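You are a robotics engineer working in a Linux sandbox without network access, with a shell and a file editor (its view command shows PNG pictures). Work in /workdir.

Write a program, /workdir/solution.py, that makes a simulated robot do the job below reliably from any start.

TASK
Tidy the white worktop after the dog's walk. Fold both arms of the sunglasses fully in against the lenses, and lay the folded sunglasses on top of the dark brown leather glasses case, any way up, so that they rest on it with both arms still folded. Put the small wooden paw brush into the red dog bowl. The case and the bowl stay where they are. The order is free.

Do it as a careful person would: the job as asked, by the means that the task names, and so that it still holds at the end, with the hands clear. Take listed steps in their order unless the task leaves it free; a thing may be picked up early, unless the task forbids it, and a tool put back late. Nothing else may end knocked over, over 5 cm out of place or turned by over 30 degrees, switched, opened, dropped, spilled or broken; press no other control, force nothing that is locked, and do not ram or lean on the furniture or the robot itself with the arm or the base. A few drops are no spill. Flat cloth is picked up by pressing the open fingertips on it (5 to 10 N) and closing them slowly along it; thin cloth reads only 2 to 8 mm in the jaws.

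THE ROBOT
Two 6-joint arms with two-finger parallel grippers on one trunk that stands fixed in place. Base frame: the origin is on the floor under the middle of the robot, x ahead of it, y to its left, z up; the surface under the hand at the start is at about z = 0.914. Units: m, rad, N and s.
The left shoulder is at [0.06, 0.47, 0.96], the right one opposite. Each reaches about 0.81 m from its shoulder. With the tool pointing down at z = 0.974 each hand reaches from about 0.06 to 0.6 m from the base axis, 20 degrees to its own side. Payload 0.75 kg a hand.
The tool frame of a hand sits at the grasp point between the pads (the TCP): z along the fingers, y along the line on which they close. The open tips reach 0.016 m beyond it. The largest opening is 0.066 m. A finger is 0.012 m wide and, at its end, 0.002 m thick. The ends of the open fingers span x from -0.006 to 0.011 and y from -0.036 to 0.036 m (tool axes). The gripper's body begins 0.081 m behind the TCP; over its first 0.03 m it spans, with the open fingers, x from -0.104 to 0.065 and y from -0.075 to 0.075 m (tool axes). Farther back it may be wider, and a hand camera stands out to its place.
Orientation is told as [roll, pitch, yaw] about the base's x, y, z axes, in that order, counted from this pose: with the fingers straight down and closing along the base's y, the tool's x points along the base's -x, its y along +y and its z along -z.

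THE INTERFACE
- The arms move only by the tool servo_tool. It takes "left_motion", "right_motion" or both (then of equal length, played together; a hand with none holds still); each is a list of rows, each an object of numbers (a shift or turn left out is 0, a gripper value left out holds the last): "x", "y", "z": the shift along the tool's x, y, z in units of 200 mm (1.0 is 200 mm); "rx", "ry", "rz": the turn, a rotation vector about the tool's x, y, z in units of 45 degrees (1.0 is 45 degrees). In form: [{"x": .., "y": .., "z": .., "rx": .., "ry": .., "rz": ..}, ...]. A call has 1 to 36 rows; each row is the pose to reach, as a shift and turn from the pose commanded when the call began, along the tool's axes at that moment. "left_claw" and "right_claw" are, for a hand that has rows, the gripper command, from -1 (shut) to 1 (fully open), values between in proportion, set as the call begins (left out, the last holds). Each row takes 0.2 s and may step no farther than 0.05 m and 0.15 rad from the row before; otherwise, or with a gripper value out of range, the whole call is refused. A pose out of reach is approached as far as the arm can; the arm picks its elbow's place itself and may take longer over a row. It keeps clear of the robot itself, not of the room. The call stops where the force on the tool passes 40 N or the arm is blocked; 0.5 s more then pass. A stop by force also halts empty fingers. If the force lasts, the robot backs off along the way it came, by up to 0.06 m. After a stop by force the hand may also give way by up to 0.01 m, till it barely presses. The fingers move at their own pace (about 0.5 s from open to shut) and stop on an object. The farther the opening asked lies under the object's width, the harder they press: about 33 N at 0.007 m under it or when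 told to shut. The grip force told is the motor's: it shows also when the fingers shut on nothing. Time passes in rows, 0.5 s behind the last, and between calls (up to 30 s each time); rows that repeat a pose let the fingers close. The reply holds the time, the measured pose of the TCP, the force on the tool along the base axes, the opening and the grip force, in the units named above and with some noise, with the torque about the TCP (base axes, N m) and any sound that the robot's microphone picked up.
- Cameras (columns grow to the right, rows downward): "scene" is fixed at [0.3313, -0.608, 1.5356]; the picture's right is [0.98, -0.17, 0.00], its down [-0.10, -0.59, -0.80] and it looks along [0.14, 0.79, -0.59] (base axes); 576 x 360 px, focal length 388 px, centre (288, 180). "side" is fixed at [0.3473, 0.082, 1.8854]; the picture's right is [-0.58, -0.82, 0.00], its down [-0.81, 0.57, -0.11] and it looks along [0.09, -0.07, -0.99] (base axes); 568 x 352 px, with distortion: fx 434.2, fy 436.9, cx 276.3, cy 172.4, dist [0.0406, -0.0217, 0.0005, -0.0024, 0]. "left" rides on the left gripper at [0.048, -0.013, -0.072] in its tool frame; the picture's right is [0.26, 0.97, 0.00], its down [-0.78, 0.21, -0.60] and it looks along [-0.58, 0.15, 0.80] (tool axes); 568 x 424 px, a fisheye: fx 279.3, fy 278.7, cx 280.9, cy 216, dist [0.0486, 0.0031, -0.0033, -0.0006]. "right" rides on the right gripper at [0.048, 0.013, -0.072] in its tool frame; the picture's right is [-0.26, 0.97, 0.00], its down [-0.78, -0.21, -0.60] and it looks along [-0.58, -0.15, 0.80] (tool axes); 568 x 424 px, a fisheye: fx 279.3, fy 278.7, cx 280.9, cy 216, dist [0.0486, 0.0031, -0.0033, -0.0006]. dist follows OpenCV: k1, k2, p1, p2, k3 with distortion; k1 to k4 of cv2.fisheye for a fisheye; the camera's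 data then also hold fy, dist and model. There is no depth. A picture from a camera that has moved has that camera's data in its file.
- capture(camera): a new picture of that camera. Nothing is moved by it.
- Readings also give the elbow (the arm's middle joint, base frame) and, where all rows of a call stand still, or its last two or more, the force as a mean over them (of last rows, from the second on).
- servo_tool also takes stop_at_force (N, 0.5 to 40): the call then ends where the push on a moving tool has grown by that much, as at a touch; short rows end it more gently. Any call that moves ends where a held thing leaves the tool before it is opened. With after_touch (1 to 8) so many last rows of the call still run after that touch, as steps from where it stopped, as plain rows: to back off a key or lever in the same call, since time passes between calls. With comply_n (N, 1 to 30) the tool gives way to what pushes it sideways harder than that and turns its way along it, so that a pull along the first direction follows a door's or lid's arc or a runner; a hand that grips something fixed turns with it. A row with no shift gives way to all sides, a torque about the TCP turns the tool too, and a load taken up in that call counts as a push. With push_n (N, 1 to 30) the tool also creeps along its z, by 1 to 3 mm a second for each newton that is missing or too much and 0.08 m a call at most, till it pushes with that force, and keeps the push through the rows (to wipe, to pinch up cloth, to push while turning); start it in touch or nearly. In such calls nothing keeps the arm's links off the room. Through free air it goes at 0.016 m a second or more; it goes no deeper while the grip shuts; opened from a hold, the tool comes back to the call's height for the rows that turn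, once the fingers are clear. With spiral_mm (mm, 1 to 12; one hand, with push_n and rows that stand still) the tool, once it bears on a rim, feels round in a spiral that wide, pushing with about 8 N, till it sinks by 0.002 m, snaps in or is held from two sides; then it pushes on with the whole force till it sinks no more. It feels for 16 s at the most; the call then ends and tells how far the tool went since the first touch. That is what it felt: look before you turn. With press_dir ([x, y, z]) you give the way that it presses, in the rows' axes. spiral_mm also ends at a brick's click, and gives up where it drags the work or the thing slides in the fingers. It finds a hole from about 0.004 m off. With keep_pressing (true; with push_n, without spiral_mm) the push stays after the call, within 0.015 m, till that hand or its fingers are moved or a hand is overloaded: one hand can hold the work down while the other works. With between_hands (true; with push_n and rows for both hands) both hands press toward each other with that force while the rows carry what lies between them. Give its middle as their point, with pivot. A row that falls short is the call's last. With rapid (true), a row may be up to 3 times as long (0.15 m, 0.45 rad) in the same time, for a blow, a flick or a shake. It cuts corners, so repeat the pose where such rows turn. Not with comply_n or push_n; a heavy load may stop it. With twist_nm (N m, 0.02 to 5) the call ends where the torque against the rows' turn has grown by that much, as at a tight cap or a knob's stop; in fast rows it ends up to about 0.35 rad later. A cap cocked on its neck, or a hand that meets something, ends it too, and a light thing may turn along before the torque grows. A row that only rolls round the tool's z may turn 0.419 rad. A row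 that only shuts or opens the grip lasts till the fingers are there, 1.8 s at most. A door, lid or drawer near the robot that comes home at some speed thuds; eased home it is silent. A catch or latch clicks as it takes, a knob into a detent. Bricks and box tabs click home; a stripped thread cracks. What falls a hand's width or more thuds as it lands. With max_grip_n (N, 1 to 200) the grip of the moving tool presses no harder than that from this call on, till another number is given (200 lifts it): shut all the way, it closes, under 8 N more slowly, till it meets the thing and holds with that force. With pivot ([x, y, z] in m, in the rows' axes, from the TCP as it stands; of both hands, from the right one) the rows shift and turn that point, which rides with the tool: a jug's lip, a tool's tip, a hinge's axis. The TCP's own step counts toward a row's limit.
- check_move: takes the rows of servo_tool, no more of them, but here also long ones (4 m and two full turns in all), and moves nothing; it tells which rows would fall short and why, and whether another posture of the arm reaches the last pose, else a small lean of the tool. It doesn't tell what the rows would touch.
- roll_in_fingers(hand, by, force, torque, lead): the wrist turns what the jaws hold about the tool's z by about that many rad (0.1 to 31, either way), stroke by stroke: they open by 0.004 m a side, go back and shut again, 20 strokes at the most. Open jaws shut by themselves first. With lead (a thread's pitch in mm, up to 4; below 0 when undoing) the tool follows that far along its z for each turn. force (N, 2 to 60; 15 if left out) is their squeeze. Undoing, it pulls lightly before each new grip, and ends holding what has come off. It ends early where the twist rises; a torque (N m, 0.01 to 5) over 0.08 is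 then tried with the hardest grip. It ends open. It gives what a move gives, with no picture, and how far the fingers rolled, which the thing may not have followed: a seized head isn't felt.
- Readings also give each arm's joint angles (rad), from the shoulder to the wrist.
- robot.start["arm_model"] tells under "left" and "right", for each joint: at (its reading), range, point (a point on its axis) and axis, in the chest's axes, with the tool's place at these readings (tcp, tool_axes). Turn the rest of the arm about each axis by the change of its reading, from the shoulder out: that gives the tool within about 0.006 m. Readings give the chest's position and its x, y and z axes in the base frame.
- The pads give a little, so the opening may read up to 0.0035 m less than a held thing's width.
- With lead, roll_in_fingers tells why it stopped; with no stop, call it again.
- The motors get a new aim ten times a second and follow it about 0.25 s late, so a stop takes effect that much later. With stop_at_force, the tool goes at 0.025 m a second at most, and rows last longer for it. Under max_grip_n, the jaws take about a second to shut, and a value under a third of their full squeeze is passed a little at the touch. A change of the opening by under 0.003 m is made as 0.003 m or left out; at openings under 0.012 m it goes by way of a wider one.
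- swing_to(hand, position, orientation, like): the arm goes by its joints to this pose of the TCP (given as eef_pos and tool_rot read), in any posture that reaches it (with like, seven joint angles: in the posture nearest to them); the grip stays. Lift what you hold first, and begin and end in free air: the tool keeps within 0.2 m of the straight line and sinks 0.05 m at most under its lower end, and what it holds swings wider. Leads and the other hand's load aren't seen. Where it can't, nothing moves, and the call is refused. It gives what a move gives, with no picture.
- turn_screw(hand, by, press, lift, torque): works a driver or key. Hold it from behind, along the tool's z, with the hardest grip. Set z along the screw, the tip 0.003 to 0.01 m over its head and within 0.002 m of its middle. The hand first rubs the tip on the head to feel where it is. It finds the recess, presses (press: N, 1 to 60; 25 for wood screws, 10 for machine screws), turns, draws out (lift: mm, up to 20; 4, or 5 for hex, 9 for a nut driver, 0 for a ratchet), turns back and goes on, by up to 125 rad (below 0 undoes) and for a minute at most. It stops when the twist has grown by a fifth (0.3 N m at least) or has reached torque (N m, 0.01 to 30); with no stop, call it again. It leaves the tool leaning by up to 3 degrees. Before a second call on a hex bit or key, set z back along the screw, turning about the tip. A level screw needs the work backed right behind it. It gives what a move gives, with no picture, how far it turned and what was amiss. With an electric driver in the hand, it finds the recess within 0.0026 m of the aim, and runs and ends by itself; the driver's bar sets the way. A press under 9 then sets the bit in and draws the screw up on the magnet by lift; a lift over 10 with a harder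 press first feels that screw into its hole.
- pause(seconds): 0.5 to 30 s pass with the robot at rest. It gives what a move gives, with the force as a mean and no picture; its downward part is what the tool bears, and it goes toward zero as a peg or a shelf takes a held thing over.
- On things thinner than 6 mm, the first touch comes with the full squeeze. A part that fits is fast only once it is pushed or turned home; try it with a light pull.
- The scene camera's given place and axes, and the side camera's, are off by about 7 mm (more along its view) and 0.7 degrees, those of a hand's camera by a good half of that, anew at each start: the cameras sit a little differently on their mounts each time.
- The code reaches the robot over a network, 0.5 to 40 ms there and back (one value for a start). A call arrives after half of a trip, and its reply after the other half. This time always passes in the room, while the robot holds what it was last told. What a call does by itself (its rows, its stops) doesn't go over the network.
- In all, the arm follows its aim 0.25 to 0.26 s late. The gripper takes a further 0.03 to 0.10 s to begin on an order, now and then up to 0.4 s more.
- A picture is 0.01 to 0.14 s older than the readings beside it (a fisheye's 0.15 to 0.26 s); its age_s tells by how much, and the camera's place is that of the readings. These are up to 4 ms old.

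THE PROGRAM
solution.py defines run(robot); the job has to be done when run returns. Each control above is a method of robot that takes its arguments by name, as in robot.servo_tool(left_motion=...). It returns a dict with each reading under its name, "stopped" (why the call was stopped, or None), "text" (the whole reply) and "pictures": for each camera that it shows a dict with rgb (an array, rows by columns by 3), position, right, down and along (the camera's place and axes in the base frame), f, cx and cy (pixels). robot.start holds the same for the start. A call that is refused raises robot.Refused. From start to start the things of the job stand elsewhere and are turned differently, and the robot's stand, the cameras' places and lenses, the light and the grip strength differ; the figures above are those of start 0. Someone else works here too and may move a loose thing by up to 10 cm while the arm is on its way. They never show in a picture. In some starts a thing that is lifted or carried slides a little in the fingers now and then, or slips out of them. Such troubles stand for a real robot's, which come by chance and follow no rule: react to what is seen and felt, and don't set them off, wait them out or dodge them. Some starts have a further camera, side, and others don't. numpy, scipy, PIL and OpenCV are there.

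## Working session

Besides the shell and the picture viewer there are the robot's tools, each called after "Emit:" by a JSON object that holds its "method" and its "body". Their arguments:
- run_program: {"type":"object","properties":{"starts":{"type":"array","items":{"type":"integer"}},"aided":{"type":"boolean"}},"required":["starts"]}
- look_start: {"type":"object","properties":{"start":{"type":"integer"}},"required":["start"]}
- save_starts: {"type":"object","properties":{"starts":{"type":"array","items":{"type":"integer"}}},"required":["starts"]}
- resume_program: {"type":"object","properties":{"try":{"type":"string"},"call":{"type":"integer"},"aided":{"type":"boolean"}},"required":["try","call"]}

Start 0 reads:
time_s: 0.0
left_eef_pos: [0.2775, 0.0866, 1.1554]
left_tool_rot: [0.01, 0.005, 0.0]
left_contact_force: [0.9, -2.4, 2.1]
left_torque: [0.03, 0.02, 0.03]
left_grip_width: 0.0659
left_grip_force: 0.1
left_joint angles: [1.054, 0.449, 0.0, 0.597, 0.0, 2.108, 1.054]
left_elbow: [0.1512, 0.31, 1.205]
right_eef_pos: [0.3093, -0.1732, 1.1551]
right_tool_rot: [-0.01, 0.009, 0.001]
right_contact_force: [-0.2, 0.3, 0.6]
right_torque: [0.06, -0.01, 0.02]
right_grip_width: 0.0659
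right_grip_force: 0.1
right_joint angles: [0.873, 0.176, 0.0, 1.019, 0.0, 1.96, 0.871]
right_elbow: [0.132, -0.3851, 1.245]
chest position: [-0.0001, 0.0, 0.9599]
chest axes: [[1.0, 0.0, 0.0], [0.0, 1.0, 0.0], [0.0, 0.0, 1.0]]
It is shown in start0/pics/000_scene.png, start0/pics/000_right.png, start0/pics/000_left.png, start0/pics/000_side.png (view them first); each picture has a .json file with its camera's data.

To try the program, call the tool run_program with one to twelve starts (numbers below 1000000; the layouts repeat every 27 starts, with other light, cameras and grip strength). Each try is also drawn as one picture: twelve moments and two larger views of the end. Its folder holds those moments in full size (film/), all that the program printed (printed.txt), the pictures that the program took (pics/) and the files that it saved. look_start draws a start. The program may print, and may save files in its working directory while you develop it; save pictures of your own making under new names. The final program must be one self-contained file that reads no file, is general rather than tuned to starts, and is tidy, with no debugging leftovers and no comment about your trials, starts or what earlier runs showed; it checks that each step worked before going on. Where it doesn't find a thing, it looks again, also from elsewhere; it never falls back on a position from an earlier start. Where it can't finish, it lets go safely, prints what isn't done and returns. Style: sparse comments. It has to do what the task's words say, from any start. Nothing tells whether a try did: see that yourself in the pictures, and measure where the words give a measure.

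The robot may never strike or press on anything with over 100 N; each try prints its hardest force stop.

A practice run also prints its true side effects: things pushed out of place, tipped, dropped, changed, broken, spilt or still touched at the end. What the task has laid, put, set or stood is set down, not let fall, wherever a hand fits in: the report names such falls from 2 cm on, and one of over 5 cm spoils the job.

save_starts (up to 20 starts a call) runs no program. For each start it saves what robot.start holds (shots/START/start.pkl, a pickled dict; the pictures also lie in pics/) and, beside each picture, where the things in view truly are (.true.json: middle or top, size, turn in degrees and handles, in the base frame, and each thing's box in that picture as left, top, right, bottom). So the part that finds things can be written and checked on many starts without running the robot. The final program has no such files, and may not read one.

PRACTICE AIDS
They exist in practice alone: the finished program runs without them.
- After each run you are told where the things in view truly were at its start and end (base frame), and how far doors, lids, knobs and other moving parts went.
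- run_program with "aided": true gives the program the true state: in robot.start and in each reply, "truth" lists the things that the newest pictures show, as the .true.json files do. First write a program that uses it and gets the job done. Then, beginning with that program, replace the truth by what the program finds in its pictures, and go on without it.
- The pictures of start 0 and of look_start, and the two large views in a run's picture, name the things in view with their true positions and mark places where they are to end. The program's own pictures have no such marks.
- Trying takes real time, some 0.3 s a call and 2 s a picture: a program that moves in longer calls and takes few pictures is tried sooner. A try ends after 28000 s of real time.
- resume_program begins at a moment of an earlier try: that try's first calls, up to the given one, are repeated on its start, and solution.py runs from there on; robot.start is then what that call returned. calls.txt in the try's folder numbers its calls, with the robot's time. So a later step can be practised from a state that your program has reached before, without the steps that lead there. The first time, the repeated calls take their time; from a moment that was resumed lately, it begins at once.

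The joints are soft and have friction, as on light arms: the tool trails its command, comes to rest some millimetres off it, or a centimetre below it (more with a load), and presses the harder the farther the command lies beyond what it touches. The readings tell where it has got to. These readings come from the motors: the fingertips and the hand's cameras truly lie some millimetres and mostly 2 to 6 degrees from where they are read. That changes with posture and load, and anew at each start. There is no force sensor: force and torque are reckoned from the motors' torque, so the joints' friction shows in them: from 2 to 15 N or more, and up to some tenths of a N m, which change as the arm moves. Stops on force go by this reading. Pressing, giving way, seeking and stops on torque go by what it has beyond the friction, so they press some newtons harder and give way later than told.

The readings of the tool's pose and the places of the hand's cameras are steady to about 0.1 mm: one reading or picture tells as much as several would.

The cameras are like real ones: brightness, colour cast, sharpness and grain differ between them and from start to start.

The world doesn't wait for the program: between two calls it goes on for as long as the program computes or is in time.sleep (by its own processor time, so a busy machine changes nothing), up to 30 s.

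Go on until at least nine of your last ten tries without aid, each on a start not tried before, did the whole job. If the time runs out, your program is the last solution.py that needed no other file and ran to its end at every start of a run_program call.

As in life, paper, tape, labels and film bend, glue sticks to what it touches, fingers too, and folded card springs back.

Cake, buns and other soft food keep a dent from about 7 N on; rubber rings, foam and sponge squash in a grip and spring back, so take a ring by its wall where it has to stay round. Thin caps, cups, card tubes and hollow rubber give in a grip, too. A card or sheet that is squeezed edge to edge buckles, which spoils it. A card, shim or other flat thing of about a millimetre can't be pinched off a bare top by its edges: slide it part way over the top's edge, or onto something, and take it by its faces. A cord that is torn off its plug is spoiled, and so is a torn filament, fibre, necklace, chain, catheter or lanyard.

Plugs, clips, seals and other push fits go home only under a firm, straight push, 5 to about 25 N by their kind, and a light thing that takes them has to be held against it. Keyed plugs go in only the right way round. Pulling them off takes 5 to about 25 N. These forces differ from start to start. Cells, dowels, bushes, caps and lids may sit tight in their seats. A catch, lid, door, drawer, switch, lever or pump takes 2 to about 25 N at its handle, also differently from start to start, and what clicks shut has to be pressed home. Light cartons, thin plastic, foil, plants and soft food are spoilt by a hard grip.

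```bash
cd /workdir; ls -laR . | head -50; cat start0/pics/*.json; nproc; free -g; python3 -c "import sys, numpy, scipy, cv2; print(sys.version, numpy.__version__, scipy.__version__, cv2.__version__)"; pip list 2>/dev/null
```

```text
.:
total 16
drwxr-xr-x  4 agent agent 4096 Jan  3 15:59 .
drwxr-xr-x 22 root  root  4096 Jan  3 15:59 ..
drwxr-xr-x  2 agent agent 4096 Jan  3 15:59 pics
drwxr-xr-x  3 agent agent 4096 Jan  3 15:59 start0

./pics:
total 8
drwxr-xr-x 2 agent agent 4096 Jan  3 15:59 .
drwxr-xr-x 4 agent agent 4096 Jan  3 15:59 ..

./start0:
total 12
drwxr-xr-x 3 agent agent 4096 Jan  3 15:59 .
drwxr-xr-x 4 agent agent 4096 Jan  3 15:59 ..
drwxr-xr-x 2 agent agent 4096 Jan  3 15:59 pics

./start0/pics:
total 1232
drwxr-xr-x 2 agent agent   4096 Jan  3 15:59 .
drwxr-xr-x 3 agent agent   4096 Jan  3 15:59 ..
-rw-r--r-- 1 agent agent    274 Jan  1  1970 000_left.json
-rw-r--r-- 1 agent agent 298650 Jan  1  1970 000_left.png
-rw-r--r-- 1 agent agent    275 Jan  1  1970 000_right.json
-rw-r--r-- 1 agent agent 290802 Jan  1  1970 000_right.png
-rw-r--r-- 1 agent agent    197 Jan  1  1970 000_scene.json
-rw-r--r-- 1 agent agent 337135 Jan  1  1970 000_scene.png
-rw-r--r-- 1 agent agent    276 Jan  1  1970 000_side.json
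-rw-r--r-- 1 agent agent 306690 Jan  1  1970 000_side.png
{"position": [0.2296, 0.0738, 1.2289], "right": [-0.2553, 0.9668, 0.0114], "down": [0.7788, 0.1986, 0.5949], "along": [0.573, 0.1608, -0.8037], "f": 279.3, "cx": 280.9, "cy": 216.0, "fy": 278.7, "dist": [0.0486, 0.0031, -0.0033, -0.0006], "model": "fisheye", "age_s": 0.243}{"position": [0.2614, -0.1602, 1.227], "right": [0.2547, 0.9669, -0.0116], "down": [0.7804, -0.1985, 0.5929], "along": [0.5711, -0.16, -0.8052], "f": 279.3, "cx": 280.9, "cy": 216.0, "fy": 278.7, "dist": [0.0486, 0.0031, -0.0033, -0.0006], "model": "fisheye", "age_s": 0.192}{"position": [0.3313, -0.608, 1.5356], "right": [0.9846, -0.1749, 0.0], "down": [-0.1041, -0.5858, -0.8037], "along": [0.1406, 0.7913, -0.595], "f": 387.6, "cx": 288.0, "cy": 180.0, "age_s": 0.105}{"position": [0.3473, 0.082, 1.8854], "right": [-0.5758, -0.8176, 0.0], "down": [-0.8123, 0.5721, -0.1129], "along": [0.0923, -0.065, -0.9936], "f": 434.2, "cx": 276.3, "cy": 172.4, "fy": 436.9, "dist": [0.0406, -0.0217, 0.0005, -0.0024, 0], "model": "radial", "age_s": 0.086}2
               total        used        free      shared  buff/cache   available
Mem:               3           0           3           0           0           3
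Swap:              0           0           0
3.13.15 (main, Aug  5 2026, 12:25:43) [GCC 15.3.0] 2.3.5 1.16.1 4.12.0
```

View /workdir/start0/pics/000_scene.png

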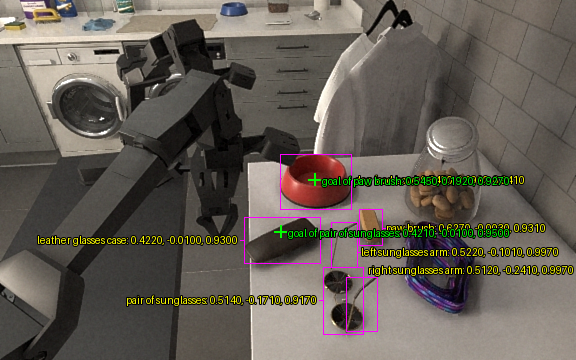

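View /workdir/start0/pics/000_right.png

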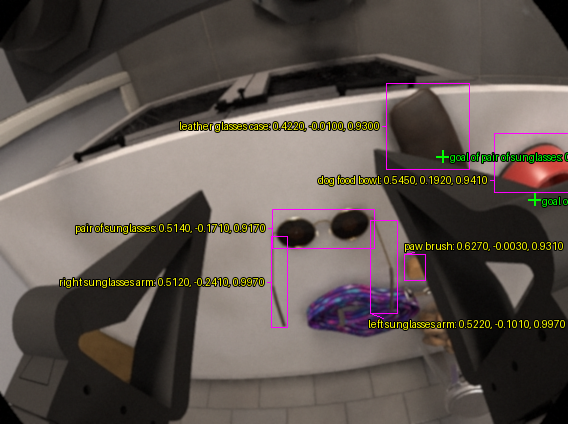

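View /workdir/start0/pics/000_left.png

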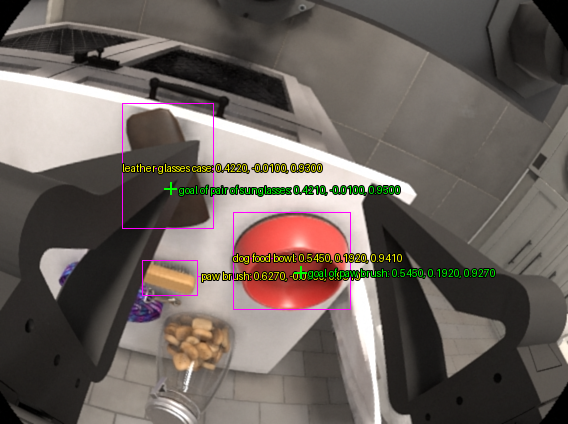

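View /workdir/start0/pics/000_side.png

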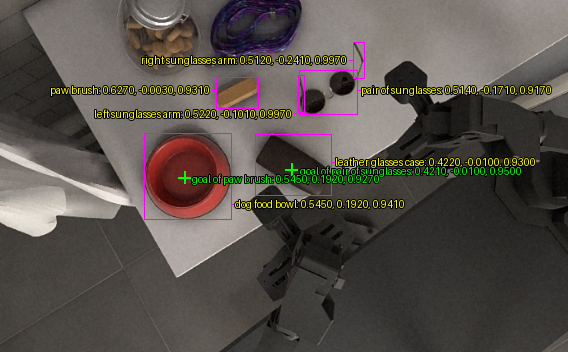

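Emit:
{"method": "save_starts", "body": {"starts": [0,1,2,3,4,5,6,7,8,9,10,11,12,13,14,15,16,17,18,19]}}

```text
shots/0: start.pkl, pics/000_scene.true.json, pics/000_right.true.json, pics/000_left.true.json, pics/000_side.true.json
shots/1: start.pkl, pics/000_scene.true.json, pics/000_right.true.json, pics/000_left.true.json, pics/000_side.true.json
shots/2: start.pkl, pics/000_scene.true.json, pics/000_right.true.json, pics/000_left.true.json, pics/000_side.true.json
shots/3: start.pkl, pics/000_scene.true.json, pics/000_right.true.json, pics/000_left.true.json, pics/000_side.true.json
shots/4: start.pkl, pics/000_scene.true.json, pics/000_right.true.json, pics/000_left.true.json, pics/000_side.true.json
shots/5: start.pkl, pics/000_scene.true.json, pics/000_right.true.json, pics/000_left.true.json, pics/000_side.true.json
shots/6: start.pkl, pics/000_scene.true.json, pics/000_right.true.json, pics/000_left.true.json, pics/000_side.true.json
shots/7: start.pkl, pics/000_scene.true.json, pics/000_right.true.json, pics/000_left.true.json, pics/000_side.true.json
shots/8: start.pkl, pics/000_scene.true.json, pics/000_right.true.json, pics/000_left.true.json, pics/000_side.true.json
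shots/9: start.pkl, pics/000_scene.true.json, pics/000_right.true.json, pics/000_left.true.json, pics/000_side.true.json
shots/10: start.pkl, pics/000_scene.true.json, pics/000_right.true.json, pics/000_left.true.json, pics/000_side.true.json
shots/11: start.pkl, pics/000_scene.true.json, pics/000_right.true.json, pics/000_left.true.json, pics/000_side.true.json
shots/12: start.pkl, pics/000_scene.true.json, pics/000_right.true.json, pics/000_left.true.json, pics/000_side.true.json
shots/13: start.pkl, pics/000_scene.true.json, pics/000_right.true.json, pics/000_left.true.json, pics/000_side.true.json
shots/14: start.pkl, pics/000_scene.true.json, pics/000_right.true.json, pics/000_left.true.json, pics/000_side.true.json
shots/15: start.pkl, pics/000_scene.true.json, pics/000_right.true.json, pics/000_left.true.json, pics/000_side.true.json
shots/16: start.pkl, pics/000_scene.true.json, pics/000_right.true.json, pics/000_left.true.json, pics/000_side.true.json
shots/17: start.pkl, pics/000_scene.true.json, pics/000_right.true.json, pics/000_left.true.json, pics/000_side.true.json
shots/18: start.pkl, pics/000_scene.true.json, pics/000_right.true.json, pics/000_left.true.json, pics/000_side.true.json
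shots/19: start.pkl, pics/000_scene.true.json, pics/000_right.true.json, pics/000_left.true.json, pics/000_side.true.json
```

Emit:
{"method": "save_starts", "body": {"starts": [20,21,22,23,24,25,26,27,28,29,30,31,32,33,34,35,36,37,38,39]}}

```text
shots/20: start.pkl, pics/000_scene.true.json, pics/000_right.true.json, pics/000_left.true.json, pics/000_side.true.json
shots/21: start.pkl, pics/000_scene.true.json, pics/000_right.true.json, pics/000_left.true.json, pics/000_side.true.json
shots/22: start.pkl, pics/000_scene.true.json, pics/000_right.true.json, pics/000_left.true.json, pics/000_side.true.json
shots/23: start.pkl, pics/000_scene.true.json, pics/000_right.true.json, pics/000_left.true.json, pics/000_side.true.json
shots/24: start.pkl, pics/000_scene.true.json, pics/000_right.true.json, pics/000_left.true.json, pics/000_side.true.json
shots/25: start.pkl, pics/000_scene.true.json, pics/000_right.true.json, pics/000_left.true.json, pics/000_side.true.json
shots/26: start.pkl, pics/000_scene.true.json, pics/000_right.true.json, pics/000_left.true.json, pics/000_side.true.json
shots/27: start.pkl, pics/000_scene.true.json, pics/000_right.true.json, pics/000_left.true.json, pics/000_side.true.json
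shots/28: start.pkl, pics/000_scene.true.json, pics/000_right.true.json, pics/000_left.true.json, pics/000_side.true.json
shots/29: start.pkl, pics/000_scene.true.json, pics/000_right.true.json, pics/000_left.true.json, pics/000_side.true.json
shots/30: start.pkl, pics/000_scene.true.json, pics/000_right.true.json, pics/000_left.true.json, pics/000_side.true.json
shots/31: start.pkl, pics/000_scene.true.json, pics/000_right.true.json, pics/000_left.true.json, pics/000_side.true.json
shots/32: start.pkl, pics/000_scene.true.json, pics/000_right.true.json, pics/000_left.true.json, pics/000_side.true.json
shots/33: start.pkl, pics/000_scene.true.json, pics/000_right.true.json, pics/000_left.true.json, pics/000_side.true.json
shots/34: start.pkl, pics/000_scene.true.json, pics/000_right.true.json, pics/000_left.true.json, pics/000_side.true.json
shots/35: start.pkl, pics/000_scene.true.json, pics/000_right.true.json, pics/000_left.true.json, pics/000_side.true.json
shots/36: start.pkl, pics/000_scene.true.json, pics/000_right.true.json, pics/000_left.true.json, pics/000_side.true.json
shots/37: start.pkl, pics/000_scene.true.json, pics/000_right.true.json, pics/000_left.true.json, pics/000_side.true.json
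shots/38: start.pkl, pics/000_scene.true.json, pics/000_right.true.json, pics/000_left.true.json, pics/000_side.true.json
shots/39: start.pkl, pics/000_scene.true.json, pics/000_right.true.json, pics/000_left.true.json, pics/000_side.true.json
```

```bash
cd /workdir; ls; ls shots/0 shots/0/pics; cat shots/0/pics/000_scene.true.json; echo; python3 -c "
import pickle
d=pickle.load(open('shots/0/start.pkl','rb'))
for k,v in d.items():
    if k=='pictures':
        for c,p in v.items(): print(c,{a:(b if a!='rgb' else b.shape) for a,b in p.items()})
    else: print(k,repr(v))
"
```

```text
pics
shots
start0
shots/0:
pics
start.pkl

shots/0/pics:
000_left.json
000_left.png
000_left.true.json
000_right.json
000_right.png
000_right.true.json
000_scene.json
000_scene.png
000_scene.true.json
000_side.json
000_side.png
000_side.true.json
{"time_s": 0.0, "things": [{"name": "left sunglasses arm", "centre": [0.522, -0.101, 0.997], "moves": "turns", "axis": [1.0, -0.08, -0.02], "pivot": [0.512, -0.097, 0.924], "now": 0.0, "shut_open": [0.0, 87.0], "box": [331, 222, 357, 267]}, {"name": "right sunglasses arm", "centre": [0.512, -0.241, 0.997], "moves": "turns", "axis": [-1.0, 0.08, 0.02], "pivot": [0.501, -0.243, 0.924], "now": 0.0, "shut_open": [0.0, 87.0], "box": [346, 277, 377, 331]}, {"name": "pair of sunglasses", "centre": [0.514, -0.171, 0.917], "size": [0.137, 0.008, 0.058], "yaw": -94.0, "tilt": 89, "foot_top_z": [0.912, 0.921], "box": [323, 267, 363, 334]}, {"name": "leather glasses case", "centre": [0.422, -0.01, 0.93], "size": [0.158, 0.074, 0.033], "yaw": -157.0, "tilt": 0, "foot_top_z": [0.914, 0.947], "box": [244, 217, 320, 263]}, {"name": "paw brush", "centre": [0.627, -0.003, 0.931], "size": [0.095, 0.036, 0.034], "yaw": 82.0, "tilt": 0, "foot_top_z": [0.914, 0.948],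 "box": [359, 209, 382, 245]}, {"name": "dog food bowl", "centre": [0.545, 0.192, 0.941], "size": [0.19, 0.185, 0.055], "yaw": -112.0, "tilt": 0, "foot_top_z": [0.914, 0.969], "box": [280, 154, 351, 209]}]}
stopped None
text 'time_s: 0.0\nleft_eef_pos: [0.2775, 0.0866, 1.1554]\nleft_tool_rot: [0.01, 0.005, 0.0]\nleft_contact_force: [0.9, -2.4, 2.1]\nleft_torque: [0.03, 0.02, 0.03]\nleft_grip_width: 0.0659\nleft_grip_force: 0.1\nleft_joint angles: [1.054, 0.449, 0.0, 0.597, 0.0, 2.108, 1.054]\nleft_elbow: [0.1512, 0.31, 1.205]\nright_eef_pos: [0.3093, -0.1732, 1.1551]\nright_tool_rot: [-0.01, 0.009, 0.001]\nright_contact_force: [-0.2, 0.3, 0.6]\nright_torque: [0.06, -0.01, 0.02]\nright_grip_width: 0.0659\nright_grip_force: 0.1\nright_joint angles: [0.873, 0.176, 0.0, 1.019, 0.0, 1.96, 0.871]\nright_elbow: [0.132, -0.3851, 1.245]\nchest position: [-0.0001, 0.0, 0.9599]\nchest axes: [[1.0, 0.0, 0.0], [0.0, 1.0, 0.0], [0.0, 0.0, 1.0]]'
time_s 0.0
left_eef_pos [0.2775, 0.0866, 1.1554]
left_tool_rot [0.01, 0.005, 0.0]
left_contact_force [0.9, -2.4, 2.1]
left_torque [0.03, 0.02, 0.03]
left_grip_width 0.0659
left_grip_force 0.1
left_joint angles [1.054, 0.449, 0.0, 0.597, 0.0, 2.108, 1.054]
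left_elbow [0.1512, 0.31, 1.205]
right_eef_pos [0.3093, -0.1732, 1.1551]
right_tool_rot [-0.01, 0.009, 0.001]
right_contact_force [-0.2, 0.3, 0.6]
right_torque [0.06, -0.01, 0.02]
right_grip_width 0.0659
right_grip_force 0.1
right_joint angles [0.873, 0.176, 0.0, 1.019, 0.0, 1.96, 0.871]
right_elbow [0.132, -0.3851, 1.245]
chest position [-0.0001, 0.0, 0.9599]
chest axes [[1.0, 0.0, 0.0], [0.0, 1.0, 0.0], [0.0, 0.0, 1.0]]
scene {'position': array([ 0.3313, -0.608 ,  1.5356]), 'right': array([ 0.9846, -0.1749,  0.    ]), 'down': array([-0.1041, -0.5858, -0.8037]), 'along': array([ 0.1406,  0.7913, -0.595 ]), 'f': 387.6, 'cx': 288.0, 'cy': 180.0, 'age_s': 0.105, 'rgb': (360, 576, 3)}
right {'position': array([ 0.2614, -0.1602,  1.227 ]), 'right': array([ 0.2547,  0.9669, -0.0116]), 'down': array([ 0.7804, -0.1985,  0.5929]), 'along': array([ 0.5711, -0.16  , -0.8052]), 'f': 279.3, 'cx': 280.9, 'cy': 216.0, 'fy': 278.7, 'dist': array([ 0.0486,  0.0031, -0.0033, -0.0006]), 'model': 'fisheye', 'age_s': 0.192, 'rgb': (424, 568, 3)}
left {'position': array([0.2296, 0.0738, 1.2289]), 'right': array([-0.2553,  0.9668,  0.0114]), 'down': array([0.7788, 0.1986, 0.5949]), 'along': array([ 0.573 ,  0.1608, -0.8037]), 'f': 279.3, 'cx': 280.9, 'cy': 216.0, 'fy': 278.7, 'dist': array([ 0.0486,  0.0031, -0.0033, -0.0006]), 'model': 'fisheye', 'age_s': 0.243, 'rgb': (424, 568, 3)}
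side {'position': array([0.3473, 0.082 , 1.8854]), 'right': array([-0.5758, -0.8176,  0.    ]), 'down': array([-0.8123,  0.5721, -0.1129]), 'along': array([ 0.0923, -0.065 , -0.9936]), 'f': 434.2, 'cx': 276.3, 'cy': 172.4, 'fy': 436.9, 'dist': array([ 0.0406, -0.0217,  0.0005, -0.0024,  0.    ]), 'model': 'radial', 'age_s': 0.086, 'rgb': (352, 568, 3)}
arm_model {'left': {'at': [1.05435, 0.44768, 0.0, 0.5976, 0.0007, 2.10783, 1.05366], 'range': [[-3.05433, 3.05433], [-1.81514, 1.22173], [0.0, 0.0], [0.03491, 3.10669], [-3.05433, 3.05433], [-1.8326, 2.19911], [-3.05433, 3.05433]], 'point': [[0.06, 0.47, -0.048], [0.06, 0.47, 0.0], [0.06, 0.47, 0.0], [0.1506, 0.3104, 0.2447], [0.2361, 0.16, 0.345], [0.2788, 0.0847, 0.3952], [0.2782, 0.0858, 0.2904]], 'axis': [[0.0, 0.0, -1.0], [0.8695, 0.4939, 0.0], [0.0, 0.0, 0.0], [0.8695, 0.4939, 0.0], [-0.4272, 0.7522, -0.5017], [0.8697, 0.4935, -0.0006], [0.0063, -0.0097, 0.9999]], 'slides': [False, False, False, False, False, False, False], 'tcp': [0.2776, 0.0867, 0.1954], 'tool_axes': [[-1.0, 0.0003, 0.0055], [0.0003, 1.0, 0.0097], [-0.0055, 0.0097, -0.9999]]}, 'right': {'at': [0.87266, 0.17628, 0.0, 1.0191, -0.00017, 1.95983, 0.87022], 'range': [[-3.05433, 3.05433], [-1.81514, 1.22173], [0.0, 0.0], [0.03491, 3.10669], [-3.05433, 3.05433], [-1.8326, 2.19911], [-3.05433, 3.05433]], 'point': [[0.06, -0.47, -0.0481], [0.06, -0.47, 0.0], [0.06, -0.47, 0.0], [0.1315, -0.3848, 0.2849], [0.2511, -0.2422, 0.3582], [0.3109, -0.1709, 0.3949], [0.31, -0.1721, 0.2901]], 'axis': [[0.0, 0.0, 1.0], [-0.7661, 0.6427, 0.0], [0.0, 0.0, 0.0], [-0.7661, 0.6427, 0.0], [0.598, 0.7128, 0.3666], [-0.766, 0.6428, -0.0002], [-0.0087, -0.0106, -0.9999]], 'slides': [False, False, False, False, False, False, False], 'tcp': [0.3093, -0.1731, 0.1951], 'tool_axes':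 [[-1.0, -0.0016, 0.0079], [-0.0016, 0.9999, -0.0106], [-0.0079, -0.0106, -0.9999]]}}
```

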